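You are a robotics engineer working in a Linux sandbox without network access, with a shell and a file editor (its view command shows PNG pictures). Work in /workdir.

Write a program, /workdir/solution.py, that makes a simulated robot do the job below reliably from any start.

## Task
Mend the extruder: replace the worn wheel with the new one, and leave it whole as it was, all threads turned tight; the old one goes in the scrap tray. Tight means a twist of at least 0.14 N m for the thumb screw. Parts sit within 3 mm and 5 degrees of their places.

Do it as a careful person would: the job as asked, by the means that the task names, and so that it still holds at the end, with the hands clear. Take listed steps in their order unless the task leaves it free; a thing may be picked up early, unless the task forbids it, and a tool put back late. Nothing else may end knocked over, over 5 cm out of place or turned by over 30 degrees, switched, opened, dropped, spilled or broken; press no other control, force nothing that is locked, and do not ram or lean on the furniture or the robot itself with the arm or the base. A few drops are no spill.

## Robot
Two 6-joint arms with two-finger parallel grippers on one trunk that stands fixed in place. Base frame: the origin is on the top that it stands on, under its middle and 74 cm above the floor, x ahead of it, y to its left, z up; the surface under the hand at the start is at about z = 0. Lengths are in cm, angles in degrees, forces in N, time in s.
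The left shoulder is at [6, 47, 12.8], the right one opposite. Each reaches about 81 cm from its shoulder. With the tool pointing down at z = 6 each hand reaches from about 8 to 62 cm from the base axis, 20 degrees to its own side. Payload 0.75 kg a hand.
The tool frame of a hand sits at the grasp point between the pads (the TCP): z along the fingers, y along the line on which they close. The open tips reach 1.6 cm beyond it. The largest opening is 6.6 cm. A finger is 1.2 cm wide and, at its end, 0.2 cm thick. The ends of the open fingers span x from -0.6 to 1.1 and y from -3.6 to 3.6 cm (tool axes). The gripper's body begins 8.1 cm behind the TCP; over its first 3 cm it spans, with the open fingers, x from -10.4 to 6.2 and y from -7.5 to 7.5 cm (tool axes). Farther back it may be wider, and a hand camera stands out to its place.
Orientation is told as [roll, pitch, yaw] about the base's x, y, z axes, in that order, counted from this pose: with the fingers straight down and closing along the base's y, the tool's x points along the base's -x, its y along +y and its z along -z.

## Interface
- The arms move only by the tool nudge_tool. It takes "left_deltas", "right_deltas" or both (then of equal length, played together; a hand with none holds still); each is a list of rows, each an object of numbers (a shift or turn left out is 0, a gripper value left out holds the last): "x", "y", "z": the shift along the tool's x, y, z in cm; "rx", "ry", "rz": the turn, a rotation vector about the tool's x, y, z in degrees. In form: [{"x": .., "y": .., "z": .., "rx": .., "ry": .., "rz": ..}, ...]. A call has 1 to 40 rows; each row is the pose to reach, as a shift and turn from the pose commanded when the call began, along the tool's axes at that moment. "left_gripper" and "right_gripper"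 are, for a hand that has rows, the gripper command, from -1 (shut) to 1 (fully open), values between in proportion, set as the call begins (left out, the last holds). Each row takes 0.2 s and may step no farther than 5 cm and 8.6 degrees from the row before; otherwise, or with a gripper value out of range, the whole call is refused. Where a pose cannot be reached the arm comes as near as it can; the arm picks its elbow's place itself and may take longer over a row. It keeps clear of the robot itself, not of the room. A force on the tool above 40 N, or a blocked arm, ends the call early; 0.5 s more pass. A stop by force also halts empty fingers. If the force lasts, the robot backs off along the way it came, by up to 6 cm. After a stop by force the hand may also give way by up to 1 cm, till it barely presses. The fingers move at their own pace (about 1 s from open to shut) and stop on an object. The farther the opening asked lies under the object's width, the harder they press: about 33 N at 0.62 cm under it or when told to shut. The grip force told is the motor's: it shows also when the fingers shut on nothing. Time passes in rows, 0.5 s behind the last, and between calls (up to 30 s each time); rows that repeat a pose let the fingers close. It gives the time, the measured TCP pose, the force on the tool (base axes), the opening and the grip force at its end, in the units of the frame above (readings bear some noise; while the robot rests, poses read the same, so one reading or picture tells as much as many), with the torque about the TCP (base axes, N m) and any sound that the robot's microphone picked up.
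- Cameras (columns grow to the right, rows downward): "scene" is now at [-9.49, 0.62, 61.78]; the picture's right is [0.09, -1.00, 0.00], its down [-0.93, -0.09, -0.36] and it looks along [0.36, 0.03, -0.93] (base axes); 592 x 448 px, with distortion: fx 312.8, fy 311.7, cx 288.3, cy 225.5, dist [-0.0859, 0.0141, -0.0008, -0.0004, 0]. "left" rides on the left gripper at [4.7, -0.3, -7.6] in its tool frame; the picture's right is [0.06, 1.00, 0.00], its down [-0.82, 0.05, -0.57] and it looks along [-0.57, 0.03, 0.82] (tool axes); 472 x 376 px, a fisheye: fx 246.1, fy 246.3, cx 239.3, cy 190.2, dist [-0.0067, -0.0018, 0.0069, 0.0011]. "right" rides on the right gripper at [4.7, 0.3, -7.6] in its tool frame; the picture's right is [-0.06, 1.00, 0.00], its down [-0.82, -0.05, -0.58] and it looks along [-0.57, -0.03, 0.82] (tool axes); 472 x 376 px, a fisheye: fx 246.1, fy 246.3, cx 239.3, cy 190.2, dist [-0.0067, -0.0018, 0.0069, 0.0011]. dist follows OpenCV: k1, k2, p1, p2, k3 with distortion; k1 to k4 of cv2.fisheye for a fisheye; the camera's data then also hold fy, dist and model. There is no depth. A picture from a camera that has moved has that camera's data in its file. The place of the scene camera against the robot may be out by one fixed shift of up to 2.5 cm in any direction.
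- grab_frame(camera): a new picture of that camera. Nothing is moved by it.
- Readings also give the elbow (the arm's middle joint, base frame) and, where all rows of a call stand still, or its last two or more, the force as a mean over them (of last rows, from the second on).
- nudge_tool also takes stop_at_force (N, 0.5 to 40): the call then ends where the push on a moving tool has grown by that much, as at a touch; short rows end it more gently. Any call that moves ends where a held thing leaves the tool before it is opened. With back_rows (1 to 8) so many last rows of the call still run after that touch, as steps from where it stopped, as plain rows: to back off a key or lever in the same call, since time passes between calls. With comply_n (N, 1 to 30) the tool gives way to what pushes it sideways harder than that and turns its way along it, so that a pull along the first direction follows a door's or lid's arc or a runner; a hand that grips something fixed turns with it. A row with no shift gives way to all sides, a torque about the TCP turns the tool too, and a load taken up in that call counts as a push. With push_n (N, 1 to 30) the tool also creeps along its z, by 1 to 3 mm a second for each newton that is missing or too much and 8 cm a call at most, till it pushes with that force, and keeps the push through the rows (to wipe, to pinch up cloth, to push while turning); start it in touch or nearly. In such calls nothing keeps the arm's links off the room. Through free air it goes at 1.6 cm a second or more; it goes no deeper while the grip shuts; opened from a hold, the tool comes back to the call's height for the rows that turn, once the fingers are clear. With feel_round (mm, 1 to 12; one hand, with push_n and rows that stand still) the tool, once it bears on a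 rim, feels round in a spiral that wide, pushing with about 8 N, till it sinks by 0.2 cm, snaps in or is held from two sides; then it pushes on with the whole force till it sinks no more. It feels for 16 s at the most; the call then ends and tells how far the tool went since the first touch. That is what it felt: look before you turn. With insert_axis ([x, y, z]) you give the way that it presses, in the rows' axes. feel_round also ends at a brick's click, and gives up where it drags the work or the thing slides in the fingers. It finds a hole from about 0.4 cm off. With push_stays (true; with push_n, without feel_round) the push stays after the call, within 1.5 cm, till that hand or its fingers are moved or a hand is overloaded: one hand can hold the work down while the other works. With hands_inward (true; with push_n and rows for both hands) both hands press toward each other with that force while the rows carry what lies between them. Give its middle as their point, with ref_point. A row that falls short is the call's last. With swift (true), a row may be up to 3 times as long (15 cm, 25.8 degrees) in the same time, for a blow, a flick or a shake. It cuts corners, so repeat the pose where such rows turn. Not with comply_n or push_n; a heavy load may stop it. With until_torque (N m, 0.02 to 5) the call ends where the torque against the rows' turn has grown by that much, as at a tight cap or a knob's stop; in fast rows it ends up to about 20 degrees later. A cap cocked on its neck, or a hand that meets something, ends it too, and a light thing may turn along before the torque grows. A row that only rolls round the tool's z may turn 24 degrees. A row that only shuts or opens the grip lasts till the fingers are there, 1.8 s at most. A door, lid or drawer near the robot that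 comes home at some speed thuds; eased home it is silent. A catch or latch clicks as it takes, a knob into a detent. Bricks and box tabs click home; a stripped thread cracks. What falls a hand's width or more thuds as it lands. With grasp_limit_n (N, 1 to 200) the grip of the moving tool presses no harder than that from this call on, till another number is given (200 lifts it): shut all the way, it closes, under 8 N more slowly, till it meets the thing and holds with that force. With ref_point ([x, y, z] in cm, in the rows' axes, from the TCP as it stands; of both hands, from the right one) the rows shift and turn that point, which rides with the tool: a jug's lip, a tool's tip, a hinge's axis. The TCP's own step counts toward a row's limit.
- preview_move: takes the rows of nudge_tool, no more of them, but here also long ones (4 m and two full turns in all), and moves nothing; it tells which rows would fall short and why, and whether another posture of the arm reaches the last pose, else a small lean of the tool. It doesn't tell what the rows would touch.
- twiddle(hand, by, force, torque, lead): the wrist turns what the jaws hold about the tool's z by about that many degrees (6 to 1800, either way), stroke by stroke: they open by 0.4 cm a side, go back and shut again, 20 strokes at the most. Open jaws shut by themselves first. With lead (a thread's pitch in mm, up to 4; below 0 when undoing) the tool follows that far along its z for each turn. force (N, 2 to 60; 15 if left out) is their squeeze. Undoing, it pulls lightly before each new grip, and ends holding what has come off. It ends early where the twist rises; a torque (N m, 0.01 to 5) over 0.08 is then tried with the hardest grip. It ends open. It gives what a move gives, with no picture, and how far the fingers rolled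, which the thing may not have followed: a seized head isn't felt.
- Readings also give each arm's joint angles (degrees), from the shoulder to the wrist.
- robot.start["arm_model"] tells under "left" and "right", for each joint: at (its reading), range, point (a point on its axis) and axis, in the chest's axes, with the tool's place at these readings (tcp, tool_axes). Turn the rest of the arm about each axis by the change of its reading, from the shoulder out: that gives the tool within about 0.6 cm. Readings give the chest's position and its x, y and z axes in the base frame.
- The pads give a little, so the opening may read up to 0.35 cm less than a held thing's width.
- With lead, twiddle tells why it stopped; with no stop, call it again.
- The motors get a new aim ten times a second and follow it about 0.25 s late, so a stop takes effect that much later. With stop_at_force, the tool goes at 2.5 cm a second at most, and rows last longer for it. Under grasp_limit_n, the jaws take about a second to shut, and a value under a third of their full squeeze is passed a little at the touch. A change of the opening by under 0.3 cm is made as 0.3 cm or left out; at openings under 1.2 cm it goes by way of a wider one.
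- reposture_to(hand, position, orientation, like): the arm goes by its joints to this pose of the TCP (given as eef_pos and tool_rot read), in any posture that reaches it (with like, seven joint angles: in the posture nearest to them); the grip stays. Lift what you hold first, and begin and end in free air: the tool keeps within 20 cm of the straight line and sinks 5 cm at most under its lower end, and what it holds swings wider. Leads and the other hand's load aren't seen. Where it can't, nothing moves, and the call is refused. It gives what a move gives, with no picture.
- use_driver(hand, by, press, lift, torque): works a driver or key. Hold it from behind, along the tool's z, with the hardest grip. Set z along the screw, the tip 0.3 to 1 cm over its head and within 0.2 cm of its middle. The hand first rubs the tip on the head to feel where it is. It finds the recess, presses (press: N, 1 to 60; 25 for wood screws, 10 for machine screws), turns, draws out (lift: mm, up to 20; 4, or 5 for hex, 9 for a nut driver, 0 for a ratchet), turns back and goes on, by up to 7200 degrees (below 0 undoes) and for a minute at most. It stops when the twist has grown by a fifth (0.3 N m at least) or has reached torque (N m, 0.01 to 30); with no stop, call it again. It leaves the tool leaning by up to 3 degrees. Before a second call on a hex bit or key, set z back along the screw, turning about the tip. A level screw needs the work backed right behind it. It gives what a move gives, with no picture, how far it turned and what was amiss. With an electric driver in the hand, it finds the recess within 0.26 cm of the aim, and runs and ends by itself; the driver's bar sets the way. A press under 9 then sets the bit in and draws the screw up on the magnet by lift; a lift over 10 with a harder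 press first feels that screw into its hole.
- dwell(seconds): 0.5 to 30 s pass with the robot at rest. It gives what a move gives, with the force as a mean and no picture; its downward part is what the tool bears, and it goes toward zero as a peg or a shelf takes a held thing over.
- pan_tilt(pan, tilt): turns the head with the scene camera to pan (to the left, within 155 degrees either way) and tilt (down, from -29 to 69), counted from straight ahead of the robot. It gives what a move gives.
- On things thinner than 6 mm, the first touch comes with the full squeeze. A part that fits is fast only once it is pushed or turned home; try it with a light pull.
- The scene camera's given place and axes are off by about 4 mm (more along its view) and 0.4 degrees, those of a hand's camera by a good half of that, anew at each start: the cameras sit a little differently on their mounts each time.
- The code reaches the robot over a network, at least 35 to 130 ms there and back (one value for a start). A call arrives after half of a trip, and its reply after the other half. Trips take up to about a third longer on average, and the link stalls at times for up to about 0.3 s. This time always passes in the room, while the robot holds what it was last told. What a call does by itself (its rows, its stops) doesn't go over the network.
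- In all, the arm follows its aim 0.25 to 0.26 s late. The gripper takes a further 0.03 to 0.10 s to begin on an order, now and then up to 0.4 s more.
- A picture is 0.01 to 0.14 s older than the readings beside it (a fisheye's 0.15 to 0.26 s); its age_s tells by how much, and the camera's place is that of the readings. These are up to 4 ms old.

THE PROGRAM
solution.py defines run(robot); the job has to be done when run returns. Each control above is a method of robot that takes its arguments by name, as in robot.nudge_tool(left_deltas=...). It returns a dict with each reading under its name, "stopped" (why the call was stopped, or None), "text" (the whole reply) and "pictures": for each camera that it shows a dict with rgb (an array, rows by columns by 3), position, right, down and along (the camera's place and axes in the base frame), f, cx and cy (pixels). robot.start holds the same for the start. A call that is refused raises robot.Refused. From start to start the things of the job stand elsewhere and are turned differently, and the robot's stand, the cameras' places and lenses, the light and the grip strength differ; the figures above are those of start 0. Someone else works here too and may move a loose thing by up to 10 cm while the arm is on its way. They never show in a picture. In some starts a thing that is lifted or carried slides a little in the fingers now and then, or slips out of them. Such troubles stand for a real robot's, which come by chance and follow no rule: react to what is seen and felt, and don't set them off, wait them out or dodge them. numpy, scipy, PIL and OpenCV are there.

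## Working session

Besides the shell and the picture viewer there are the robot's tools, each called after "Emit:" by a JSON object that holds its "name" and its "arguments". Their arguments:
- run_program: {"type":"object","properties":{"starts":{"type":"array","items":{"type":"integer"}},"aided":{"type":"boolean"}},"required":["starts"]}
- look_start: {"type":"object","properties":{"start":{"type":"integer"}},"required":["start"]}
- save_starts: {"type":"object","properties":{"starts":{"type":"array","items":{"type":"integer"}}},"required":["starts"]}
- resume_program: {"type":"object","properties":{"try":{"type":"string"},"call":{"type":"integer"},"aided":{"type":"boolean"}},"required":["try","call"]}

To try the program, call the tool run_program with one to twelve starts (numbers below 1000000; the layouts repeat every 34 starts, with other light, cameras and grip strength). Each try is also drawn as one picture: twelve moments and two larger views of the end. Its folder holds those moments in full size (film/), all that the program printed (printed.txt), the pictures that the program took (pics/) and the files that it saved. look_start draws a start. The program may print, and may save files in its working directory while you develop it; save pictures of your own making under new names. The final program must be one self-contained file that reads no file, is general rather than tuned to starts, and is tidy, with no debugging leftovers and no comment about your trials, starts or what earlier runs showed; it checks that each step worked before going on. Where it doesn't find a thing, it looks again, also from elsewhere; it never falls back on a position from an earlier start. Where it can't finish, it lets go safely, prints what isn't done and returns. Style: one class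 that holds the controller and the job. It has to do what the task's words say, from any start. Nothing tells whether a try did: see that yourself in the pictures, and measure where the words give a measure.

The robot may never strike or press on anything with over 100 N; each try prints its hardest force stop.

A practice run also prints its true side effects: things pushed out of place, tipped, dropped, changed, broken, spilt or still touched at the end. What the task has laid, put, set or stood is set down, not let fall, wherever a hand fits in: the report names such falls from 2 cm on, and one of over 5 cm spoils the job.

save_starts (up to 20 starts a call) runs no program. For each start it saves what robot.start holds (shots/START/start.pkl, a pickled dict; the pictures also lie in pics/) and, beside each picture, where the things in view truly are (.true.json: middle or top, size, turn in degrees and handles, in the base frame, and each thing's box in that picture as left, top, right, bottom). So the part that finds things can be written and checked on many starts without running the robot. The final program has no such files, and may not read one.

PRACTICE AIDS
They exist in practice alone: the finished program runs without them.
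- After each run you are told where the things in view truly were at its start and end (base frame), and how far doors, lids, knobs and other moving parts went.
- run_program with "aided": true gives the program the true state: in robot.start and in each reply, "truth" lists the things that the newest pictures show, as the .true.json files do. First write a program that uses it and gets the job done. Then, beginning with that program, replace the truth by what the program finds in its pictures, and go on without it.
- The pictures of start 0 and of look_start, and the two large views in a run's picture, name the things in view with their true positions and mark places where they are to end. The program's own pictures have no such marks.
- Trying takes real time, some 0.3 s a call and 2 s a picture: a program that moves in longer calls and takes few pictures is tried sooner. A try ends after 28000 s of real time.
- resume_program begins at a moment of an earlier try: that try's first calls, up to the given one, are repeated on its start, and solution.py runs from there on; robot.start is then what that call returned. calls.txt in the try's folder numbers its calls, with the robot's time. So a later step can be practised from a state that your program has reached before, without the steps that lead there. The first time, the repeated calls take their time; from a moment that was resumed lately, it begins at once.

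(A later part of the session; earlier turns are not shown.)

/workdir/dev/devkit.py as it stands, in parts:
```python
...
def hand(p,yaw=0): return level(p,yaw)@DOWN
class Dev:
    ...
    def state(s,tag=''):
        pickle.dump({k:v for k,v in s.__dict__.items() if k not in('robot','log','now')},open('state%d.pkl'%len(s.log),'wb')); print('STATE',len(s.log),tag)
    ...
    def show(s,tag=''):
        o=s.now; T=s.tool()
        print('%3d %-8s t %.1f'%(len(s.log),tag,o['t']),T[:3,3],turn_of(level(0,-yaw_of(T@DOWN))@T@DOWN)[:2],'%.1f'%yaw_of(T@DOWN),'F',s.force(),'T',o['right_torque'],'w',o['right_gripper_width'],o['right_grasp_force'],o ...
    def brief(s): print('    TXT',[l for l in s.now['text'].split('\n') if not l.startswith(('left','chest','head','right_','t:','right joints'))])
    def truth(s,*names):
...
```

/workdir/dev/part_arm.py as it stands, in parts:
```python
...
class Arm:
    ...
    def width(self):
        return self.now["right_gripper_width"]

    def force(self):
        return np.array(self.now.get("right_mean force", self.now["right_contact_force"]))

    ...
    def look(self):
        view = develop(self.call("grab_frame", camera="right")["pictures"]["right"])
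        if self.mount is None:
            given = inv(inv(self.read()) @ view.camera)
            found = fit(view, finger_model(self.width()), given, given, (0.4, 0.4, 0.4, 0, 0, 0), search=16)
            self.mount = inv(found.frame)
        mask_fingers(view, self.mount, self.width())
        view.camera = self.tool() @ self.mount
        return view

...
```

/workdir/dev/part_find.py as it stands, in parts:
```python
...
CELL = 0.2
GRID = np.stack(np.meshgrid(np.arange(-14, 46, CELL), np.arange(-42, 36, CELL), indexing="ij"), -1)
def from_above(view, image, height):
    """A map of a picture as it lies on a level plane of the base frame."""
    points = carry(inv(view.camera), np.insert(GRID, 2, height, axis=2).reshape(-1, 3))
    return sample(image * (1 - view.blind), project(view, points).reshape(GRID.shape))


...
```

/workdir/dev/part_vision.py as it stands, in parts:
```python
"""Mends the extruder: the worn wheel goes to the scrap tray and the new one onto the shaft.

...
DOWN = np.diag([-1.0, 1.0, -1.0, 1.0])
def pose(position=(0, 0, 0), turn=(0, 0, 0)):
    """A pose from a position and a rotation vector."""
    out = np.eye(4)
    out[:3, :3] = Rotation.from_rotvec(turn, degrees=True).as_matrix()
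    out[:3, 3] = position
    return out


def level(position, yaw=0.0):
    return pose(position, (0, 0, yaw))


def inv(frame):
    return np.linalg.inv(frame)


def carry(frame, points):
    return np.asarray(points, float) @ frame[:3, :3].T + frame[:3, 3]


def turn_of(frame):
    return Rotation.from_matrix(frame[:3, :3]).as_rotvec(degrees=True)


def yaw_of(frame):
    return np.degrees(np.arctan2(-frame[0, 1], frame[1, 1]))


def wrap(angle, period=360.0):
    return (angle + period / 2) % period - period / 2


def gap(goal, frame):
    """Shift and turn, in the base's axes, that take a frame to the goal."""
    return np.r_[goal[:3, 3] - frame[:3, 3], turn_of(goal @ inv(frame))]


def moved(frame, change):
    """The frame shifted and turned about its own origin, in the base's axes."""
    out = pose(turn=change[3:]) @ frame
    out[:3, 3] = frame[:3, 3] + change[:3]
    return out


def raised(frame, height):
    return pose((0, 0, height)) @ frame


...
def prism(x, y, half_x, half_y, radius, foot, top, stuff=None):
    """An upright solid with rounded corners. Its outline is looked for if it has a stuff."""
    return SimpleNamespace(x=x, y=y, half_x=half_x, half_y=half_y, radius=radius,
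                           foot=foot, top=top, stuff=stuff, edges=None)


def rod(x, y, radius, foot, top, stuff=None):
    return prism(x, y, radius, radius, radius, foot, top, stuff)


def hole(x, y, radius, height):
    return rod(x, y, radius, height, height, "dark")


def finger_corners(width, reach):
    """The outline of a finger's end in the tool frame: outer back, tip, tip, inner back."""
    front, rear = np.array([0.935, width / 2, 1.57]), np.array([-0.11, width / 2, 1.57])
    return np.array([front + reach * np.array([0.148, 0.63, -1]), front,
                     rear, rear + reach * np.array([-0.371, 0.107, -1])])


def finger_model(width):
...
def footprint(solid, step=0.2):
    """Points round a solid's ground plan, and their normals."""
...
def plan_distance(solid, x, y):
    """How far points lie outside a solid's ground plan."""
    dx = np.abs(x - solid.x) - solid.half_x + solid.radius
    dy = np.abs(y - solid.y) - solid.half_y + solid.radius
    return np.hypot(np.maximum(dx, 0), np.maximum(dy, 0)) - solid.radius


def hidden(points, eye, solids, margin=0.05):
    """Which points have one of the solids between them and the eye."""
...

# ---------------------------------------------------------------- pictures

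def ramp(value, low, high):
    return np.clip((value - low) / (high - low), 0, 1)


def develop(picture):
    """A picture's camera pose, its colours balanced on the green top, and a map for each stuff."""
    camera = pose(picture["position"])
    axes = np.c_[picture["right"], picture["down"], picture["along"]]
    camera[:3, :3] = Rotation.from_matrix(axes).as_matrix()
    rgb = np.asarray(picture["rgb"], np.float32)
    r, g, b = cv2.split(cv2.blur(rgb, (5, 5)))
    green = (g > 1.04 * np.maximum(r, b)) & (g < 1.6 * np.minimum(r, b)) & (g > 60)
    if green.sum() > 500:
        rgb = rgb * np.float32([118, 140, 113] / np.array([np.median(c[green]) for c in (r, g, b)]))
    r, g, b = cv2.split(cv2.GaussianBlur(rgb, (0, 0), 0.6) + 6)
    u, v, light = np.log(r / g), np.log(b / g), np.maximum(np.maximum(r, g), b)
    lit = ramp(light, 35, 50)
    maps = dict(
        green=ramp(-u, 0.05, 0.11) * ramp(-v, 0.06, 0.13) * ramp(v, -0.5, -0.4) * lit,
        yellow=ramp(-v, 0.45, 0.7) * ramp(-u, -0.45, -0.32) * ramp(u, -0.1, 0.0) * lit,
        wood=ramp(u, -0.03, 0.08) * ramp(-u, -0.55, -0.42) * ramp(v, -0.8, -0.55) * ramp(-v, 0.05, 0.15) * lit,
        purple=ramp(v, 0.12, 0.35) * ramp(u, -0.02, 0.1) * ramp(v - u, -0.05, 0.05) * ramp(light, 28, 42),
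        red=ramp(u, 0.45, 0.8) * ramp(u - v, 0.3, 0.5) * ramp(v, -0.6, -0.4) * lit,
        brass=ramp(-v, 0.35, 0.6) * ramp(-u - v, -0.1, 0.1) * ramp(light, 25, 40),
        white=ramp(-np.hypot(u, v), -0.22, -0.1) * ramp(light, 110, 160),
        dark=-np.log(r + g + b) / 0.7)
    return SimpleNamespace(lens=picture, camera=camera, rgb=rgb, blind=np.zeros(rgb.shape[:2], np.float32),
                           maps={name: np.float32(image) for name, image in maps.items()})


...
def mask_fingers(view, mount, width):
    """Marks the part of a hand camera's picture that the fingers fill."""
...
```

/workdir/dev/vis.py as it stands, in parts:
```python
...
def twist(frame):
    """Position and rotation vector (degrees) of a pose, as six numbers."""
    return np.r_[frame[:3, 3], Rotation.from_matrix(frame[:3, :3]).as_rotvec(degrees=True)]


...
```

View /tmp/m.png

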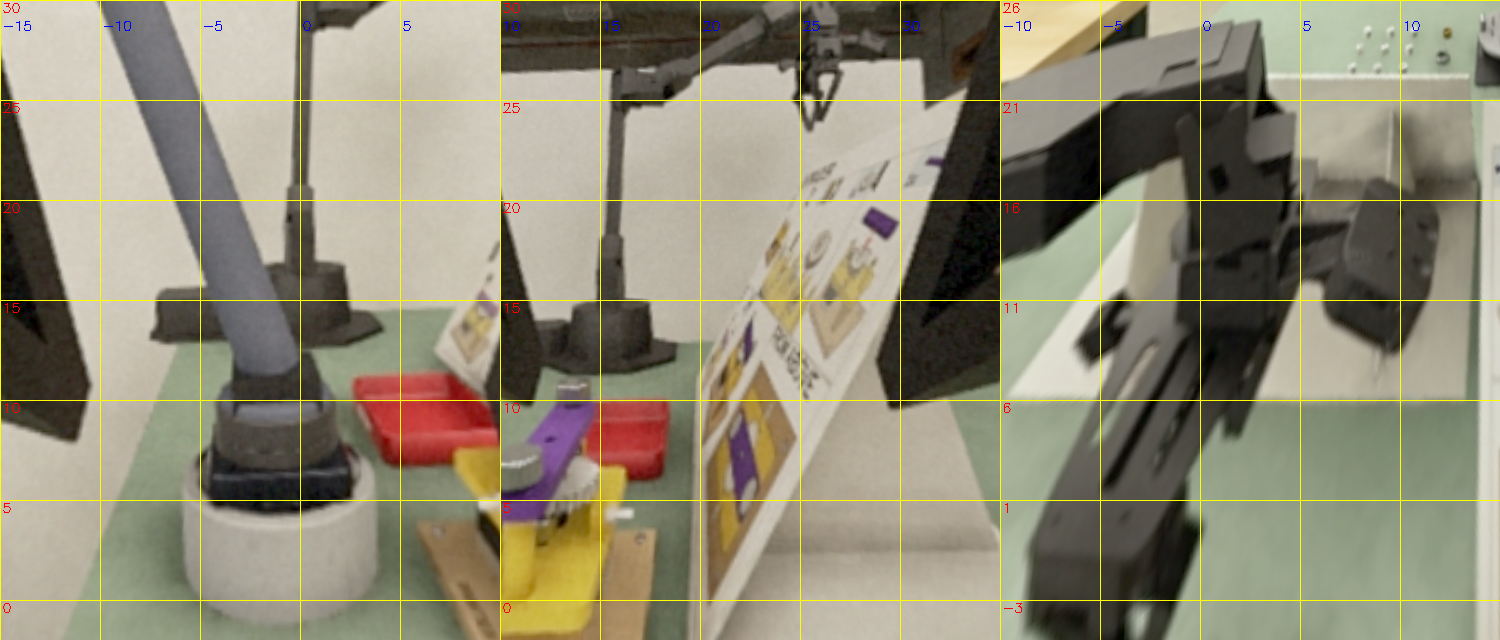

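```bash
cd /workdir; cat > dev/part_job.py <<'EOF'
from part_find import *

# ---------------------------------------------------------------- the things and the robot

POST, TIP = 4.6, 9.2
BODY = [prism(0, 0, 4.5, 7.0, 0.05, 0, 0.7, "wood"), prism(0, 0, 2.914, 5.62, 0.6, 4.55, 5.4, "yellow"),
        prism(0, 0, 2.2, 5.2, 0.3, 0.7, 4.55), prism(0, 0, 4.3, 1.35, 0.1, 5.4, 6.6), rod(0, 0, 0.27, 5.4, 9.25),
        rod(0, POST, 0.6, 5.4, 8.7), rod(0, -POST, 0.6, 5.4, 8.7), hole(0, POST, 0.27, 8.7), hole(0, -POST, 0.27, 8.7)]
CLOSED = BODY + [prism(0, 0, 1.2, 5.6, 0.6, 8.7, 9.5, "purple"), rod(0, 0, 2.4, 7.0, 7.6),
                 rod(0, POST, 1.1, 9.5, 11.3), rod(0, -POST, 1.1, 9.5, 11.3)]
BULK = [BODY[0], prism(0, 0, 3.0, 5.7, 0.6, 0, 6.6), BODY[3], prism(0, 0, 1.2, 5.6, 0.6, 6.6, 9.5)]
WHEEL = [rod(0, 0, 0.72, 0.08, 1.52, "brass"), hole(0, 0, 0.3, 1.52)]
WORN = [rod(0, 0, 0.72, 0.08, 1.52, "dull")]
GEAR = [rod(0, 0, 2.35, 0, 0.6, "white"), rod(0, 0, 0.9, 0.6, 1.6), hole(0, 0, 0.3, 1.6)]
BRIDGE = [prism(0, 0, 1.2, 5.6, 0.6, 0, 0.8, "purple"), hole(0, 0, 0.32, 0.8),
          rod(0, POST, 1.1, 0.8, 2.6), rod(0, -POST, 1.1, 0.8, 2.6)]
TRAY = [prism(0, 0, 4.5, 6.0, 1.0, 0, 2.5, "red")]
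BLOCK = [prism(0, 0, 2.2, 4.6, 0.4, 0, 1.8, "wood")]
MAST = [rod(0, 0, 4.7, 0, 6.2), rod(0, 0, 3.2, 6.2, 12.5)] + [rod(3 - 0.37 * z, 0, 2.6, z, z + 4) for z in range(12, 52, 4)]

TRAVEL = 15.0
SCREW_GRIP = 11.35
WRIST = 160.0
SLACK = np.array([(-0.2, -2.75, -1.0, -0.4, -0.5, -0.4), (0.2, 0.3, 0.4, 0.4, 0.5, 0.4)])
SURE_SLACK = np.array([(9, -2.0, -0.55, 9, -0.2, 9), (-9, -0.25, 0.1, -9, 0.2, -9)])
JOINT_STEP = np.array([0.03, 0.12, 0.06, 0.06, 0.06, 0.15])


def thing(name, model, **grasp):
    return SimpleNamespace(name=name, model=model, frame=None, **grasp)


def hand_points(opening):
    """Points on the fingers, their rail, the camera and the bracket opposite, in the tool frame."""
    inner = opening / 2
    slices = [(-0.1, 0.9, inner, inner + 0.2, 1.5), (-0.7, 1.2, inner, inner + 1.1, 0),
              (-1.4, 1.5, inner, inner + 2.4, -2), (-1.6, 1.6, inner, inner + 3, -4), (-1.6, 1.6, inner, inner + 3, -6),
              (-2.5, 2.5, 0, 7.5, -8.1), (-2.5, 2.5, 0, 7.5, -11), (3, 6.2, 0, 1.5, -6.5), (3, 6.2, 0, 1.5, -10),
              (-10.4, -4, 0, 2.8, -8.1), (-10.4, -4, 0, 2.8, -14)]
    return np.array([(x, side * y, z) for x0, x1, y0, y1, z in slices for side in (1, -1)
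                     for x in np.linspace(x0, x1, int((x1 - x0) / 2.5) + 2)
                     for y in np.linspace(y0, y1, int((y1 - y0) / 2.5) + 2)])


def hold(part, lean=0.0):
    """The tool's pose in the frame of a part that it grips, leaning about the line of its pads."""
    return level((0, 0, part.height), 90) @ DOWN @ pose(turn=(0, lean, 0)) @ pose((-0.3, 0, -1.1))


class Mender:
    """Drives the right arm by its camera and does the job."""

    def __init__(self, robot):
        self.robot, self.now = robot, robot.start
        self.arm = robot.start["arm_model"]["right"]
        self.shoulder = np.array(self.arm["point"][0][:2])
        self.aim = self.read()
        self.error = np.zeros(6)
        self.mount = self.extruder = self.room = None
        self.head_shift = np.zeros(3)
        self.held = self.in_hand = None
        self.bridge = thing("bridge", BRIDGE, seat=8.7, width=2.27, opening=3.8, height=0.65)
        self.gear = thing("gear", GEAR, seat=7.0, width=1.67, opening=3.2, height=1.3)
        self.worn = thing("worn wheel", WORN, seat=5.4, width=1.33, opening=2.4, height=1.1)
        self.wheel = thing("new wheel", WHEEL, seat=5.4, width=1.33, opening=2.4, height=1.1)
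        self.tray, self.block = thing("tray", TRAY), thing("screw block", BLOCK)
        self.things = [self.bridge, self.gear, self.worn, self.wheel, self.tray, self.block]
        self.turned_in = set()

    # ------------------------------------------------------------ readings

    def call(self, name, **arguments):
        reply = getattr(self.robot, name)(**arguments)
        if "right_eef_pos" in reply:
            self.now = reply
        return reply

    def read(self, hand="right"):
        """The tool's pose as the motors tell it."""
        frame = pose(self.now[hand + "_eef_pos"])
        frame[:3, :3] = Rotation.from_euler("xyz", self.now[hand + "_tool_rot"], degrees=True).as_matrix()
        return frame @ DOWN

    def jacobian(self):
        frame, lines = np.eye(4), []
        for at, angle, point, axis in zip(self.arm["at"], self.now["right_joint angles"],
                                          np.array(self.arm["point"]), np.array(self.arm["axis"])):
            if axis.any():
                lines.append((carry(frame, point), frame[:3, :3] @ axis))
                frame = frame @ pose(point, axis * (angle - at)) @ pose(-point)
        tcp = carry(frame, self.arm["tcp"])
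        return np.array([np.r_[np.radians(np.cross(axis, tcp - point)), axis] for point, axis in lines]).T

    def tool(self):
        """The tool's true pose: the reading, put right by the joints' errors."""
        return moved(self.read(), self.jacobian() @ self.error)

    def load(self):
        """The pose of the part in the hand."""
        return self.tool() @ self.in_hand

    def width(self):
        return self.now["right_gripper_width"]

    def wrist(self):
        return self.now["right_joint angles"][-1]

    def force(self):
        return np.array(self.now.get("right_mean force", self.now["right_contact_force"]))

    def bearing(self, frame):
        x, y = frame[:2, 3] - self.shoulder
        return np.degrees(np.arctan2(y, x))

    def slack(self):
        """How far each joint's command is ahead of the joint."""
        return np.clip(np.linalg.solve(self.jacobian(), gap(self.aim, self.read())), *SLACK)

    # ------------------------------------------------------------ moves

    @staticmethod
    def rows(path):
        return [dict(zip(("x", "y", "z", "rx", "ry", "rz"), np.r_[p[:3, 3], turn_of(p)].tolist())) for p in path]

    def path(self, aim, pace):
        """Rows that lead straight to an aim, rolling the way that keeps the wrist within its range."""
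        change = inv(self.aim) @ aim
        wrist = self.wrist() + self.bearing(aim) - self.bearing(self.aim)
        roll = wrap(wrist + yaw_of(change)) - wrist
        lean = turn_of(change @ level(0, -roll))
        n = int(max(np.linalg.norm(change[:3, 3]) / pace, np.hypot(np.linalg.norm(lean), roll) / 8)) + 1
        return [pose(change[:3, 3] * s, lean * s) @ level(0, roll * s) for s in np.arange(1, n + 1) / n]

    def play(self, path, opening=None, **options):
        """Runs rows. Gives False where a torque limit ended them; any other stop is trouble."""
        if opening is not None:
            options["right_gripper"] = float(np.clip(opening / 3.3 - 1, -1, 1))
        while path:
            head, path = path[:40], path[40:]
            stopped = self.call("nudge_tool", right_deltas=self.rows(head), **options)["stopped"]
            self.aim = self.read() if stopped else self.aim @ head[-1]
            if stopped and "torque grew" in stopped:
                return False
            if stopped:
                raise RuntimeError(stopped)
            if self.held and not self.holds(self.held):
                raise RuntimeError(f"the {self.held.name} has left the fingers")
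            path = [inv(head[-1]) @ p for p in path]
        return True

    def steer(self, aim, pace=3.0, **options):
        path = self.path(aim, pace)
        self.play(path + path[-1:], **options)

    def aim_for(self, goal):
        return moved(goal, np.r_[0, 0, 0.4, 0, 0, 0] - self.jacobian() @ self.error)

    def go(self, goal, **options):
        """A move through free air; it ends within about a centimetre of the goal."""
        self.steer(self.aim_for(goal), **options)
        self.aim = moved(self.read(), self.jacobian() @ self.slack())
        if np.linalg.norm(gap(goal, self.tool())[:3]) > 3:
            raise RuntimeError("the arm fell short")

    def step(self, goal):
        """A short move that takes up the slack of the joints that have to turn back."""
        jacobian, slack, change = self.jacobian(), self.slack(), gap(goal, self.tool())
        wanted = np.linalg.solve(jacobian, change)
        taken = np.where(wanted > 0, np.maximum(SURE_SLACK[1] - slack, 0), np.minimum(SURE_SLACK[0] - slack, 0))
        taken[np.abs(wanted) < JOINT_STEP] = 0
        self.steer(moved(self.aim, change + jacobian @ taken), pace=1.5)

    def settle(self, goal, tolerance=0.07, tries=5):
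        for _ in range(tries):
            if (np.abs(gap(goal, self.tool())) < tolerance * np.array([1, 1, 2, 10, 10, 10])).all():
                return
            self.step(goal)

    def press(self, goal_at, floor, limit=7.0):
        """Steps down the line of poses goal_at(height) to the floor. Gives False if it is held up."""
        stalls = 0
        while (before := self.tool()[2, 3] - goal_at(0)[2, 3]) > floor:
            self.step(goal_at(before - 0.3))
            stalled = self.tool()[2, 3] - goal_at(0)[2, 3] > before - 0.12
            stalls = stalls + 1 if stalled else 0
            if self.force()[2] > (limit if stalled else limit + 7) or stalls == 3:
                return self.tool()[2, 3] - goal_at(0)[2, 3] <= floor
        return True

    def roll(self, angle, sink=0.0, pace=20.0, about=0.0, **options):
        """Rolls the hand clockwise about a line along the fingers, `about` cm ahead of their middle."""
        n, axis = int(abs(angle) / pace) + 1, pose((about, 0, 0))
        return self.play([axis @ level((0, 0, sink * s), angle * s) @ inv(axis)
                          for s in np.arange(1, n + 1) / n], **options)

    def grip(self, opening):
        self.play([np.eye(4)], opening)

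    def holds(self, part):
        return abs(self.width() - part.width) < 0.35

    def rise(self, height=TRAVEL):
        if self.tool()[2, 3] < height - 1.5:
            self.go(raised(self.tool(), height - self.tool()[2, 3]))

    def over(self, goal, height=TRAVEL, **options):
        """Goes over a pose. The hand turns over the extruder, where it has room on all sides."""
        goal = raised(goal, height - goal[2, 3])
        self.rise()
        if np.linalg.norm(gap(goal, self.tool())[3:]) > 10:
            for turned in (self.tool(), goal.copy()):
                turned[:3, 3] = carry(self.extruder, (0, 0, max(height, TRAVEL)))
                if np.linalg.norm(gap(turned, self.tool())) > 4:
                    self.go(turned)
        self.go(goal, **options)

    def park(self):
        """Takes the right hand up and out of the head camera's way."""
        self.rise(24)
        self.go(level((*self.shoulder + (14, 9), 30), 90) @ DOWN)

    def park_left(self):
        start = self.read("left")[:3, 3]
        side = np.array(self.robot.start["arm_model"]["left"]["point"][0][:2]) + (24, 0)
        if start[1] < side[1] - 8:
            top = max(start[2], 35)
            line = np.vstack([np.linspace(start, (*start[:2], top), 7)[1:], np.linspace((*start[:2], top), (*side, top), 24)])
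            self.call("nudge_tool", left_deltas=self.rows([pose(p) for p in carry(inv(self.read("left")), line)]))

    # ------------------------------------------------------------ looking

    def calibrate(self):
        """Finds the hand camera's place on the gripper from the fingers' outline."""
        mounts = []
        for opening in (6.6, 4.6, 2.6):
            self.play([np.eye(4)] * 3, opening)
            view = develop(self.call("grab_frame", camera="right")["pictures"]["right"])
            given = inv(view.camera) @ self.read()
            found = fit(view, finger_model(self.width()), given, given, (0.4, 0.4, 0.4, 0, 0, 0), 16)
            if found.share > 0.6:
                mounts.append(inv(found.frame))
        if not mounts:
            raise RuntimeError("the fingers' outline is not clear")
        self.mount = np.mean(mounts, axis=0)

    def look(self):
        view = develop(self.call("grab_frame", camera="right")["pictures"]["right"])
        mask_fingers(view, self.mount, self.width())
        view.camera = self.tool() @ self.mount
        if self.held:
            self.held.frame = self.load()
        return view

    def look_from_head(self, pan=0.0):
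        self.call("pan_tilt", pan=pan, tilt=68.0)
        self.call("dwell", seconds=0.5)
        view = develop(self.call("grab_frame", camera="scene")["pictures"]["scene"])
        view.camera = pose(self.head_shift) @ view.camera
        return view

    def solids(self, *without):
        """The shapes and poses of all that is known to stand about."""
        known = [(t.model, t.frame) for t in self.things if t.frame is not None and t not in without]
        return known + [(MAST, np.eye(4)), (BULK, self.extruder)]

    def in_sight(self, view, margin, *without):
        """The map of the places on the top that nothing known hides."""
        points = np.insert(GRID, 2, 0.5, axis=2)[::2, ::2]
        covered = sum(hidden(carry(inv(frame), points.reshape(-1, 3)), carry(inv(frame), view.camera[:3, 3]), model, margin)
                      for model, frame in self.solids(*without))
        return cv2.resize(np.float32(covered == 0).reshape(points.shape[:2]), GRID.shape[1::-1])

    def on_shaft(self, part):
        return part.frame is not None and np.linalg.norm(carry(inv(self.extruder), part.frame[:3, 3])[:2]) < 1 \
            and part.frame[2, 3] < TIP

    def orient(self):
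        """Looks at the extruder and takes the joints' errors from its outline."""
        view = self.look()
        closed = self.on_shaft(self.bridge) and self.held is not self.bridge
        others = [(t.model, inv(view.camera) @ t.frame) for t in self.things
                  if t.frame is not None and not (closed and self.on_shaft(t))]
        for search in (10, 30):
            found = fit(view, CLOSED if closed else BODY, inv(view.camera) @ self.extruder, inv(self.mount),
                        (1, 1, 1, 3, 3, 3), search, others)
            if found.share > 0.55 and found.count > 60:
                view.camera = self.extruder @ inv(found.frame)
                self.error = np.linalg.solve(self.jacobian(), gap(view.camera @ inv(self.mount), self.read()))
                return view
        raise RuntimeError("the extruder's outline is not clear")

    def refine(self, view, part, spread, search):
        """Fits a part's outline near its known pose; the spread is along and about its own axes."""
        start = inv(view.camera) @ part.frame
        found = fit(view, part.model, start, start, spread, search)
        found.frame = view.camera @ found.frame
        return found

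    def follow(self, part, search=16):
        """Looks again at a part on the top."""
        found = self.refine(self.look(), part, (0.7, 0.7, 0, 0, 0, 4 * (part is self.bridge)), search)
        if found.count < 8 or np.linalg.norm(gap(found.frame, part.frame)[:3]) > 1.5:
            raise RuntimeError(f"the {part.name} is not where it was")
        part.frame = found.frame

    def outlooks(self):
        """Views of the top from ever more places."""
        yield self.look()
        for yaw in (90, 180, 0, -80):
            self.over(level(self.extruder[:3, 3], yaw) @ DOWN, 22)
            yield self.look()
        self.park()
        yield self.look_from_head()
        for x, y, yaw in ((2, -24, 90), (20, -24, 90), (20, -8, 0), (10, 6, 90), (4, -14, 160)):
            self.over(level((x, y, 0), yaw) @ DOWN, 26)
            yield self.look()

    def sight(self, view, item):
        """Looks for a thing anywhere on the top in one view."""
        found = spot(view, item.model, self.in_sight(view, 0.2, item) * (self.room > 0))
        if found.score > 0.3:
            near = item.frame is not None and np.linalg.norm(gap(found.frame, item.frame)[:2]) < 12 and item.frame[2, 3] < 1.5
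            item.frame = raised(found.frame, item.frame[2, 3] * near if near else 0)
        return found.score > 0.3

    def seek(self, item):
        if not any(self.sight(view, item) for view in self.outlooks()):
            item.frame = None
            raise RuntimeError(f"the {item.name} is not to be seen")

    # ------------------------------------------------------------ planning

    def clearance(self, points, *without):
        """How far points lie from the nearest thing."""
        cells = np.clip(np.int32((points[:, :2] - GRID[0, 0]) / CELL), 0, np.array(self.room.shape) - 1)
        least = np.minimum(self.room[tuple(cells.T)], points[:, 2] + 1.5)
        for model, frame in self.solids(*without):
            x, y, z = carry(inv(frame), points).T
            for solid in model:
                least = np.minimum(least, np.maximum(plan_distance(solid, x, y), np.maximum(z - solid.top, solid.foot - z)))
        return least

    def choose(self, goals, costs, opening, *without):
        """The number of the cheapest tool pose that is in reach and has room on the way to it."""
        points, costs = hand_points(opening), np.array(costs, float)
        for k in np.argsort(costs)[:150]:
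            goal = goals[k]
            inward = np.r_[self.extruder[:2, 3] - goal[:2, 3], 0] / 2 + (0, 0, TRAVEL - goal[2, 3])
            way = np.vstack([carry(goal, points) + shift for shift in ((0, 0, 0), (0, 0, 3), (0, 0, 7), (0, 0, 12), inward)])
            costs[k] += 20 * max(1.5 - self.clearance(way, *without).min(), 0) - 1000
        for k in np.argsort(costs)[:60]:
            change = inv(self.aim) @ self.aim_for(goals[k])
            wrist = wrap(self.bearing(goals[k]) - yaw_of(goals[k] @ DOWN))
            if abs(wrist) < WRIST and self.in_reach(goals[k]):
                return k
        raise RuntimeError("it is out of reach")

    def in_reach(self, goal):
        above = self.path(self.aim_for(raised(goal, TRAVEL - goal[2, 3])), 6.0)[::-3][::-1]
        low = inv(self.aim) @ self.aim_for(raised(goal, -0.8))
        return "every row is in reach" in self.robot.preview_move(right_deltas=self.rows(above + [low]))["text"]

    def free_place(self, part):
        """A pose for the held part on a bare piece of the top, with room round it."""
        outline = np.insert(footprint(part.model[0], 1.0)[0], 2, 0.3, axis=1)
        places = [level((x, y, 0), yaw_of(self.extruder) + yaw) for x in range(2, 28, 2) for y in range(-34, 6, 2)
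                  for yaw in (0, 90)]
        costs = [20 * max(3.5 - self.clearance(carry(place, outline), part).min(), 0) + abs(wrap(yaw_of(place))) / 15
                 + np.linalg.norm(place[:2, 3] - self.extruder[:2, 3]) / 2 for place in places]
        return places[self.choose([place @ inv(self.in_hand) for place in places], costs, part.opening, part)]

    # ------------------------------------------------------------ handling

    def seat_of(self, part):
        return raised(self.extruder, part.seat)

    def close_on(self, part):
        self.play([np.eye(4)] * 2, 0)
        if not self.holds(part):
            self.grip(part.opening)
            raise RuntimeError(f"the fingers missed the {part.name}")
        self.held, self.in_hand = part, inv(self.tool()) @ part.frame

    def let_go(self):
        part, self.held = self.held, None
        part.frame = self.load()
        self.grip(part.opening)

    def draw_off(self):
        """Lifts the held part straight up off the shaft."""
        for _ in range(10):
            if self.load()[2, 3] > TIP + 0.7:
                return
            axis = level((*self.extruder[:2, 3], self.load()[2, 3] + 0.8), yaw_of(self.load()))
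            self.step(axis @ inv(self.in_hand))
            if self.force()[2] < -16:
                break
        self.step(raised(self.tool(), -0.3))
        self.let_go()
        raise RuntimeError("it does not come off the shaft")

    def take_off(self, part):
        goal = part.frame @ hold(part)
        self.over(goal, opening=part.opening)
        self.orient()
        self.go(raised(goal, TIP + 2.8 - goal[2, 3]))
        self.orient()
        self.settle(raised(goal, 1.2), 0.12)
        self.settle(goal)
        self.close_on(part)
        self.draw_off()

    def approach(self, part):
        """Brings the open hand high over a part on the top, following it if it has moved. Gives the hold."""
        if part.frame is None:
            self.seek(part)
        for _ in range(4):
            known = level(part.frame[:3, 3], yaw_of(part.frame if part is self.bridge else self.extruder))
            options = [(yaw, lean) for yaw in range(-180, 180, 180 if part is self.bridge else 15)
                       for lean in (0, 15, -15, 30, -30)]
            costs = [abs(wrap(yaw + yaw_of(known))) / 30 + abs(lean) / 2 for yaw, lean in options]
            yaw, lean = options[self.choose([known @ level(0, yaw) @ hold(part, lean) for yaw, lean in options],
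                                            costs, part.opening + 0.6, part)]
            known = known @ level(0, yaw)
            self.over(known @ hold(part, lean), opening=part.opening + 0.6)
            self.seek(part)
            if np.linalg.norm(gap(part.frame, known)[:2]) < 1.8 and np.linalg.norm(gap(self.tool(), known)[:2]) < 4:
                turn = wrap(yaw_of(part.frame) - yaw_of(known), 180) * (part is self.bridge)
                part.frame = level(part.frame[:3, 3], yaw_of(known) + turn)
                return hold(part, lean)
        raise RuntimeError(f"the {part.name} does not stay in place")

    def take_up(self, part):
        grasp = self.approach(part)
        self.go(raised(part.frame @ grasp, 4.5))
        self.follow(part, 24)
        self.settle(raised(part.frame @ grasp, 2.2), 0.15)
        self.follow(part)
        if part is self.wheel:
            self.feel_top(part, grasp)
        self.settle(part.frame @ grasp)
        self.follow(part, 8)
        self.settle(part.frame @ grasp, 0.1)
        self.close_on(part)
        self.follow(part, 8)
        self.in_hand = inv(self.tool()) @ self.refine(self.look(), part, (0.3, 0.3, 0, 0, 0, 0), 8).frame

    def feel_top(self, part, grasp):
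        """Touches the top beside a part with the fingertips, which tells how far the part is from the camera."""
        self.settle(raised(part.frame @ grasp, 0.4), 0.15)
        if self.press(lambda z: raised(part.frame @ grasp, z), -1.8):
            raise RuntimeError("the fingers do not meet the top")
        height = carry(self.tool(), finger_corners(self.width(), 0))[:, 2].min()
        part.frame = raised(part.frame, height - part.frame[2, 3])
        self.step(part.frame @ grasp)
        self.follow(part)

    def set_down(self, place):
        goal = place @ inv(self.in_hand)
        self.over(goal)
        self.go(raised(goal, 2.4))
        self.settle(raised(goal, 0.9), 0.2)
        if self.press(lambda z: raised(goal, z), -1.2):
            raise RuntimeError("there is nothing to set it on")
        self.let_go()
        self.rise()

    def thread(self, part):
        """Pecks the held part onto the shaft's tip, correcting the aim after each miss."""
        turns = [0, 180]
        turn = turns[self.choose([raised(self.extruder, TIP) @ level(0, t) @ inv(self.in_hand) for t in turns],
                                 [abs(wrap(yaw_of(self.extruder) + t)) / 30 for t in turns], part.opening, *self.things)]
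        offset = np.zeros(3)

        def goal_at(height):
            return self.extruder @ level(offset + (0, 0, height), turn) @ inv(self.in_hand)

        self.over(goal_at(TIP))
        self.orient()
        self.go(goal_at(TIP + 1.6))
        for offset in np.array([(0, 0), (0, 0), (0, -1), (0, 1), (1, 0), (-1, 0), (0, -2), (0, 2)]) @ np.eye(2, 3) * 0.12:
            self.settle(goal_at(TIP + 0.9), 0.15, 2)
            self.watch_load(self.orient())
            self.settle(goal_at(TIP + 0.8), 0.06)
            if self.press(goal_at, TIP - 0.35):
                offset = np.r_[carry(inv(self.extruder), self.load()[:3, 3])[:2], 0]
                return goal_at
            self.step(goal_at(TIP + 1.1))
        raise RuntimeError(f"the {part.name} does not go onto the shaft")

    def watch_load(self, view):
        """Measures how the held part sits in the fingers."""
        part = self.held
        part.frame = self.load()
        spread = (0.1, 0.15, 0.15, 2, 1, 1) if part is self.bridge else (0.05, 0.15, 0.02, 0, 0, 0)
        found = self.refine(view, part, spread, 8)
        if part is not self.wheel:
            self.in_hand = inv(self.tool()) @ found.frame

    def mesh(self, goal_at):
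        """Turns the gear a little under a light push till its teeth drop between the pinion's."""
        for _ in range(8):
            if self.press(goal_at, self.gear.seat + 0.3):
                return
            self.steer(self.aim @ self.in_hand @ level(0, 2.5) @ inv(self.in_hand))
            self.in_hand = self.in_hand @ level(0, -2.5)

    # ------------------------------------------------------------ thumb screws

    def reach_screw(self, side):
        goal = self.extruder @ level((0, side * POST, SCREW_GRIP), 90) @ DOWN
        self.over(goal, opening=3.2)
        self.orient()
        self.go(raised(goal, 2.0))
        self.settle(raised(goal, 0.5), 0.15)
        self.orient()
        self.settle(goal, 0.06)
        return goal

    def stroke(self, centre, way, sink, **options):
        """One turn of the wrist with the screw's head in the fingers. Gives the angle and whether it ran free."""
        self.roll(-way * WRIST - self.wrist())
        self.settle(level(centre[:3, 3], yaw_of(self.tool() @ DOWN)) @ DOWN, 0.1, 3)
        self.play([np.eye(4)] * 2, 0)
        if abs(self.width() - 1.85) > 0.2:
            self.grip(3.2)
            raise RuntimeError("the fingers missed the screw's head")
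        start = self.wrist()
        free = self.roll(way * 2 * WRIST, sink, **options)
        angle = abs(self.wrist() - start)
        self.grip(3.2)
        return angle, free

    def undo(self, side):
        centre = self.reach_screw(side)
        for k in range(6):
            self.stroke(raised(centre, 0.05 * k), -1, -0.07)
        self.rise()

    def tighten(self, side):
        if side in self.turned_in:
            self.undo(side)
        self.turned_in.add(side)
        centre, total = self.reach_screw(side), 0
        for k in range(10):
            angle, free = self.stroke(raised(centre, max(0.15 - 0.05 * k, 0)), 1, 0.07 if k < 6 else 0.25,
                                      pace=12, until_torque=0.1)
            total += angle
            if not free and self.nip(centre) > 0.18:
                self.rise()
                if total < 900:
                    raise RuntimeError("the screw jams")
                return
        raise RuntimeError("the screw does not come tight")

    def nip(self, centre):
        """Turns a seated screw on till the pads slip on its head. Gives the twist."""
        self.roll(-self.wrist() - 25)
        self.settle(level(centre[:3, 3], yaw_of(self.tool() @ DOWN)) @ DOWN @ pose((-0.15, 0, 0.05)), 0.06)
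        self.play([np.eye(4)] * 2, 0)
        twists = []
        for _ in range(12):
            self.roll(4, about=0.15)
            twists.append(self.now["right_torque"][2])
        self.grip(3.2)
        return np.convolve(twists, np.ones(3) / 3, "valid").max()

    # ------------------------------------------------------------ the job

    def find_extruder(self):
        """Finds the extruder from the head, then from the hand; the hand's finding sets the frame."""
        self.rise(34)
        self.park_left()
        self.park()
        self.calibrate()
        self.head_shift, self.error = np.zeros(3), np.zeros(6)
        for pan in (0, -25, 25):
            rough = spot(self.look_from_head(pan), CLOSED)
            if rough.score > 0.2:
                break
        else:
            raise RuntimeError("the extruder is not to be seen")
        yaw = yaw_of(rough.frame)
        self.go(level((*rough.frame[:2, 3], 19), yaw + 90) @ DOWN, opening=4.6)
        view = self.look()
        near = spot(view, CLOSED, np.linalg.norm(GRID - rough.frame[:2, 3], axis=2) < 8)
        if near.score < 0.1:
            raise RuntimeError("the hand does not see the extruder")
        found = SimpleNamespace(frame=inv(view.camera) @ level(near.frame[:3, 3], yaw + wrap(yaw_of(near.frame) - yaw, 180)))
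        for _ in range(3):
            found = fit(view, CLOSED, found.frame, found.frame, (1, 1, 1, 4, 4, 4), 12)
        if found.share < 0.6:
            raise RuntimeError("the extruder's outline is not clear")
        seen = view.camera @ found.frame

        def upright(x):
            return level((seen[0, 3] + x[0], seen[1, 3] + x[1], 0), yaw_of(seen) + x[2])

        def errors(x):
            return np.linalg.solve(self.jacobian(), gap(upright(x) @ inv(seen) @ self.read(), self.read()))

        slopes = np.stack([errors(e) - errors(np.zeros(3)) for e in np.eye(3)], 1)
        best = np.linalg.lstsq(slopes, -errors(np.zeros(3)), rcond=None)[0]
        self.extruder, self.error = upright(best), errors(best)
        self.head_shift = self.extruder[:3, 3] - rough.frame[:3, 3]
        for part in (self.bridge, self.gear, self.worn):
            part.frame = self.seat_of(part)

    def survey(self):
        """Maps the loose things and all else that stands on the top."""
        self.park()
        view = self.look_from_head()
        self.room = np.ones(GRID.shape[:2])
        for item in (self.tray, self.block, self.wheel):
            self.sight(view, item)
        strange = (from_above(view, view.maps["green"], 0) < 0.3) & (self.in_sight(view, 1.5) > 0.5)
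        strange = cv2.morphologyEx(np.uint8(strange), cv2.MORPH_OPEN, np.ones((13, 13)))
        self.room = cv2.distanceTransform(1 - strange, cv2.DIST_L2, 5) * CELL
        self.over(self.extruder @ hold(self.bridge))
        if self.wheel.frame is None:
            self.seek(self.wheel)

    def set_aside(self, part):
        if self.on_shaft(part):
            self.take_off(part)
            self.set_down(self.free_place(part))

    def scrap(self):
        if self.on_shaft(self.worn):
            self.take_off(self.worn)
        elif self.held is not self.worn:
            self.take_up(self.worn)
        self.rise()
        self.seek(self.tray)
        for _ in range(4):
            known = self.tray.frame
            options = [(carry(known, (x, y, 0.4)), yaw, lean) for x in (-1.2, 0, 1.2) for y in (-2.6, 0, 2.6)
                       for yaw in (0, -45, 45) for lean in (0, 15, 30, 45)]
            places = [level(at, yaw) @ pose(turn=(lean, 0, 0)) for at, yaw, lean in options]
            costs = [np.linalg.norm(at[:2] - known[:2, 3]) / 2 + abs(yaw) / 20 + lean / 4 for at, yaw, lean in options]
            place = places[self.choose([p @ inv(self.in_hand) for p in places], costs, 2.4, self.tray, self.worn)]
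            self.over(place @ inv(self.in_hand))
            self.seek(self.tray)
            if np.linalg.norm(gap(self.tray.frame, known)[:2]) < 0.8:
                self.set_down(pose(gap(self.tray.frame, known)[:3]) @ place)
                return
        raise RuntimeError("the tray does not stay in place")

    def mount_part(self, part):
        self.take_up(part)
        goal_at = self.thread(part)
        if part is self.gear:
            self.mesh(goal_at)
        self.press(goal_at, part.seat - 0.3, 12)
        if self.load()[2, 3] > part.seat + 0.3:
            raise RuntimeError(f"the {part.name} does not go down to its seat")
        self.let_go()
        part.frame = self.seat_of(part)
        self.rise()

    def recover(self):
        """Gets the hand empty and up again; a part that is still held is set down."""
        part = self.held
        if part and not self.holds(part):
            part.frame = self.held = None
        elif part:
            part.frame = self.load()
            if self.on_shaft(part):
                self.draw_off()
            self.rise()
            self.set_down(self.free_place(part))
        self.rise()

    def attempt(self, name, action, *arguments):
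        for tries in range(4):
            try:
                if tries:
                    self.recover()
                action(*arguments)
                return True
            except (RuntimeError, self.robot.Refused) as trouble:
                print(f"{name}: {trouble}")
        return False

    def mend(self):
        steps = [("find the extruder", self.find_extruder), ("look over the top", self.survey),
                 ("undo the first screw", self.undo, -1), ("undo the second screw", self.undo, 1),
                 ("take off the bridge", self.set_aside, self.bridge), ("take off the gear", self.set_aside, self.gear),
                 ("put the worn wheel in the tray", self.scrap), ("fit the new wheel", self.mount_part, self.wheel),
                 ("fit the gear", self.mount_part, self.gear), ("fit the bridge", self.mount_part, self.bridge),
                 ("tighten the first screw", self.tighten, -1), ("tighten the second screw", self.tighten, 1)]
        while steps and self.attempt(*steps[0]):
            steps.pop(0)
        self.attempt("let go", self.recover)
        self.attempt("take the hand away", self.park)
        print("Not done: " + ", ".join(step[0] for step in steps) if steps else "The extruder is mended.")


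def run(robot):
    Mender(robot).mend()
EOF
python3 - <<'EOF'
import re
p='/workdir/dev/part_vision.py'; s=open(p).read()
s=s.replace('''        dark=-np.log(r + g + b) / 0.7)''','''        dull=ramp(-light, -95, -65) * ramp(u, -0.1, -0.03),
        dark=-np.log(r + g + b) / 0.7)''')
open(p,'w').write(s)
EOF
cat > dev/wrap.py <<'EOF'
"""dev wrapper: logs everything"""
import sys,time,pickle,functools,traceback,warnings,json
import numpy as np
np.set_printoptions(precision=2,suppress=True,linewidth=200)
def instrument(M):
    class Dev(M.Mender):
        depth=0
        def call(s,name,**k):
            o=super().call(name,**k); s.n+=1
            s.log.append(dict(name=name,args=k,cmd=s.aim.copy(),error=s.error.copy(),mount=s.mount,extruder=s.extruder,in_hand=s.in_hand,held=s.held and s.held.name,out={a:b for a,b in o.items() if a!='pictures'}))
            if name=='grab_frame': s.log[-1]['pic']=dict(o['pictures'][k['camera']]); s.npic=len(s.log)
            if 'truth' in o and name=='grab_frame': s.tr=o['truth']
            ex=[t for t in o['text'].split('\n') if t and not t.startswith(('left','chest','head','right_','t:','right joints','taken'))]
            if ex and name!='grab_frame': s.p('TEXT',ex)
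            return o
        def p(s,*a): print('%4d %5.0f'%(len(s.log),s.now['t'])+' '*s.depth,*a)
        def local(s,T): return np.r_[(M.inv(s.extruder)@T)[:3,3]] if s.extruder is not None else T[:3,3]
        def truth(s,name):
            name={'gear':'reduction gear','bridge':'extruder bridge','tray':'scrap tray'}.get(name,name)
            for t in getattr(s,'tr',[]):
                if t['name']==name and 'centre' in t: return 'TRUE',np.array(t['centre'])-(12,-6,t['size'][2]/2),t['yaw'],t['tilt']
            return ()
        def step(s,goal):
            super().step(goal)
            if s.verbose: s.p('  step',s.local(s.load() if s.held else s.tool()),'miss',M.gap(goal,s.tool())[:3],'F',s.force())
        def press(s,*a,**k):
            s.verbose=True
            try: r=super().press(*a,**k); s.p('press ->',r); return r
            finally: s.verbose=False
        def draw_off(s):
            s.verbose=True
            try: return super().draw_off()
            finally: s.verbose=False
        def orient(s):
            v=super().orient(); s.p('orient',s.local(s.tool()),'err',s.error,'fit %.2f %d'%(M.last.share,M.last.count),*( ('load',s.local(s.load()))+s.truth(s.held.name) if s.held else ())); return v
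        def refine(s,view,part,spread,search):
            r=super().refine(view,part,spread,search); h=M.inv(s.tool())@r.frame
            s.p('refine',part.name,s.local(r.frame),'%.1f'%M.yaw_of(M.inv(s.extruder)@r.frame),'%.2f %d'%(r.share,r.count),'in hand',h[:3,3],'was',(M.inv(s.tool())@part.frame)[:3,3],*s.truth(part.name)); return r
        def sight(s,view,item):
            r=super().sight(view,item); s.p('sight',item.name,'%.2f'%M.lastspot.score,s.local(M.lastspot.frame) if M.lastspot.frame is not None else None,*s.truth(item.name)); return r
        def choose(s,goals,costs,opening,*w):
            k=super().choose(goals,costs,opening,*w); g=goals[k]
            s.p('choose',g[:3,3],'yaw %.0f'%M.yaw_of(g@M.DOWN),'axis',g[:3,2],'cost %.1f'%costs[k],'clear %.1f'%s.clearance(M.carry(g,M.hand_points(opening)),*w).min()); return k
        def in_reach(s,g):
            r=super().in_reach(g); s.log.append(dict(name='preview',out={})); return r
        def stroke(s,*a,**k):
            r=super().stroke(*a,**k); s.p('stroke',r[1],'%.0f'%r[0],s.local(s.tool()),'F',s.log[-2]['out']['right_contact_force'],'T',s.log[-2]['out']['right_torque'][2],'w',s.log[-2]['out']['right_gripper_width'],s.log[-2]['out']['right_grasp_force']); return r
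        def nip(s,*a):
            n=len(s.log); r=super().nip(*a); s.p('nip %.2f'%r,[l['out']['right_torque'][2] for l in s.log[n:] if l['out']['right_grasp_force']>5],s.local(s.tool())); return r
        def close_on(s,part):
            a=s.tool()[:3,3]
            try: super().close_on(part)
            finally: s.p('close',part.name,s.width(),s.now['right_grasp_force'],'moved',s.tool()[:3,3]-a,'F',s.force())
        def let_go(s):
            n=s.held; super().let_go(); s.p('let go',n.name,s.local(n.frame))
        def calibrate(s):
            M.fits=[]; super().calibrate(); s.p('mount',s.mount[:3,3],[(M.inv(f.frame)[:3,3],round(f.share,2)) for f in M.fits])
        def find_extruder(s):
            super().find_extruder(); s.p('extruder',s.extruder[:3,3],M.yaw_of(s.extruder),'err',s.error,'shift',s.head_shift,'spot %.2f fit %.2f %d'%(M.lastspot.score,M.last.share,M.last.count))
        def attempt(s,name,action,*a):
            s.p('=====',name)
            pickle.dump({k:v for k,v in s.__dict__.items() if k not in('robot','log')}|{'now':{k:v for k,v in s.now.items() if k!='pictures'}},open('state_%s.pkl'%name.replace(' ','_'),'wb'))
            return super().attempt(name,action,*a)
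    fit,spot=M.fit,M.spot; M.fits=[]
    def f(*a,**k): M.last=fit(*a,**k); M.fits.append(M.last); return M.last
    def g(*a,**k): M.lastspot=spot(*a,**k); return M.lastspot
    M.fit,M.spot=f,g
    Dev.n=0; Dev.verbose=False
    return Dev
def play(M,robot,state=None,skip=()):
    Dev=instrument(M)
    if state:
        d=Dev.__new__(Dev); d.__dict__.update(pickle.load(open(state,'rb'))); d.robot=robot
        first=state.split('state_')[-1][:-4].replace('_',' '); old=d.attempt; go=[False]
        def attempt(name,*a):
            go[0]|=name==first
            return old(name,*a) if go[0] else True
        d.attempt=attempt
    else: d=Dev(robot)
    d.log=[]
    try: d.mend()
    finally: pickle.dump(d.log,open('log.pkl','wb'))
EOF
cat > solution.py <<'EOF'
import sys; sys.path.insert(0,'/workdir/dev')
import part_job, wrap
def run(robot): wrap.play(part_job,robot)
EOF
```

```text
(no output)
```

Emit:
{"name": "run_program", "arguments": {"starts": [0], "aided": true}}

```text
start 0: the program ran to its end; ended at 571 s after 441 calls; force stops 0; side effects: none; picture: runs/026_start0/film.png
truly, at the start (base frame, cm): new wheel middle [11.5, -21.0, 0.8], turned -167.0 degrees; reduction gear middle [12.0, -6.0, 7.8], turned -90.0 degrees; extruder bridge middle [12.0, -6.0, 9.1], turned -90.0 degrees; thumb screw middle [12.0, -1.4, 9.6], turned -90.0 degrees; thumb screw middle [12.0, -10.6, 9.6], turned -90.0 degrees; scrap top [12.0, 14.0, 0.4], turned -90.0 degrees; leaflet middle [42.1, -32.0, 13.3], turned 90.0 degrees; leaflet middle [33.6, 23.3, 13.3], turned -95.0 degrees; scrap tray middle [12.0, 14.0, 1.3], turned -90.0 degrees; screw block middle [18.0, -24.0, 0.9], turned -90.0 degrees; thumb nut middle [64.0, -34.5, 0.7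], turned 90.0 degrees; thumb nut middle [64.0, -29.5, 0.7], turned 90.0 degrees; thumb nut middle [64.0, -24.5, 0.7], turned 90.0 degrees; ring roller middle [69.5, -34.0, 0.7], turned 90.0 degrees; ring roller middle [69.5, -29.5, 0.7], turned 90.0 degrees; ring roller middle [69.5, -25.0, 0.7], turned 90.0 degrees
truly, at the end (base frame, cm): new wheel middle [12.0, -6.0, 6.2], turned 148.0 degrees; reduction gear middle [12.0, -6.0, 7.8], turned -91.0 degrees; extruder bridge middle [12.0, -6.0, 9.1], turned -91.0 degrees; thumb screw middle [12.0, -1.4, 9.6], turned -9.0 degrees; thumb screw middle [12.0, -10.6, 9.6], turned -9.0 degrees; worn wheel middle [11.8, 11.5, 1.2], turned -88.0 degrees; scrap top [11.8, 13.8, 0.4], turned -90.0 degrees; leaflet middle [33.6, 23.3, 13.3], turned -95.0 degrees; leaflet middle [42.1, -32.0, 13.3], turned 90.0 degrees; scrap tray middle [11.8, 13.8, 1.3], turned -90.0 degrees; screw block middle [18.0, -24.0, 0.9], turned -90.0 degrees
 1.68] TRUE [ 0.  0. 10.] -90.0 1
 320   373   step [-0.03 -0.05  9.65] miss [0.03 0.04 0.15] F [ 0.9  4.1 -0.4]
 321   374   step [-0.03 -0.02  9.25] miss [0.03 0.03 0.09] F [ 0.5  5.5 -0.5]
 322   375   step [0.01 0.01 9.09] miss [-0.01 -0.01 -0.13] F [0.4 0.2 2.2]
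 323   376   step [-0.02 -0.01  8.87] miss [ 0.02  0.01 -0.08] F [-0.7 -1.   1.2]
 324   377   step [-0.02 -0.03  8.82] miss [ 0.02  0.03 -0.25] F [-1.1 -2.9  8.5]
 324   377 press -> True
 325   378   step [-0.02 -0.03  8.82] miss [ 0.   0.  -0.3] F [-0.5 -2.2 15.7]
 325   378 press -> False
 326   379 let go bridge [-0.02 -0.03  8.82]
 327   380 ===== tighten the first screw
 329   381 orient [-0.33 -4.4  14.27] err [ 0.26  0.4  -0.18 -0.93  0.86  0.52] fit 0.99 326
 332   383 orient [ 0.02 -4.67 11.87] err [ 0.32  0.64 -0.38 -1.08  1.32  0.44] fit 0.97 292
 339   397 stroke True 320 [-0.02 -4.59 11.4 ] F [-0.2, -3.3, 4.4] T 0.03 w 1.85 33.2
 343   410 stroke True 319 [-0.04 -4.57 11.23] F [0.3, 0.6, 2.8] T 0.05 w 1.84 33.6
 348   424 stroke True 320 [-0.03 -4.52 11.52] F [0.1, 1.4, -1.9] T 0.04 w 1.85 32.6
 354   438 stroke True 319 [ 0.   -4.66 11.19] F [-1.2, 3.5, 7.0] T 0.03 w 1.85 33.2
 360   453 TEXT ['stopped in row 23 (right hand): the torque grew by the amount asked; the commanded pose is now the measured one']
 361   454 stroke False 263 [ 0.05 -4.59 11.26] F [-0.1, 1.1, -1.7] T -0.1 w 1.84 32.9
 380   471 nip 0.32 [0.04, 0.15, 0.22, 0.24, 0.28, 0.34, 0.3, 0.23, 0.16, 0.2, 0.3, 0.36, 0.31] [ 0.01 -4.45 11.3 ]
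 381   472 ===== tighten the second screw
 385   476 orient [ 0.46  4.33 15.3 ] err [-0.16  0.07  0.43 -1.12  0.4  -0.24] fit 0.97 217
 388   478 orient [-0.02  4.68 11.71] err [-0.16  0.13  0.45 -1.2   0.19 -0.31] fit 0.99 188
 398   496 stroke True 319 [-0.04  4.77 11.53] F [-0.3, -2.8, 3.9] T -0.03 w 1.84 33.0
 403   509 stroke True 319 [ 0.08  4.56 11.49] F [1.1, 4.8, 0.9] T 0.06 w 1.85 33.1
 407   521 stroke True 319 [-0.02  4.5  11.54] F [-0.4, 2.8, 0.5] T 0.04 w 1.85 32.9
 413   535 stroke True 319 [-0.    4.61 11.17] F [0.8, -1.4, 5.7] T 0.03 w 1.84 33.1
 417   546 TEXT ['stopped in row 16 (right hand): the torque grew by the amount asked; the commanded pose is now the measured one']
 418   547 stroke False 178 [-0.04  4.65 11.23] F [-0.9, -0.7, 2.5] T -0.13 w 1.84 32.6
 438   565 nip 0.31 [0.03, 0.18, 0.22, 0.27, 0.29, 0.33, 0.3, 0.22, 0.23, 0.16, 0.25, 0.33, 0.32] [ 0.07  4.83 11.24]
 439   566 ===== let go
 439   566 ===== take the hand away
The extruder is mended.
```

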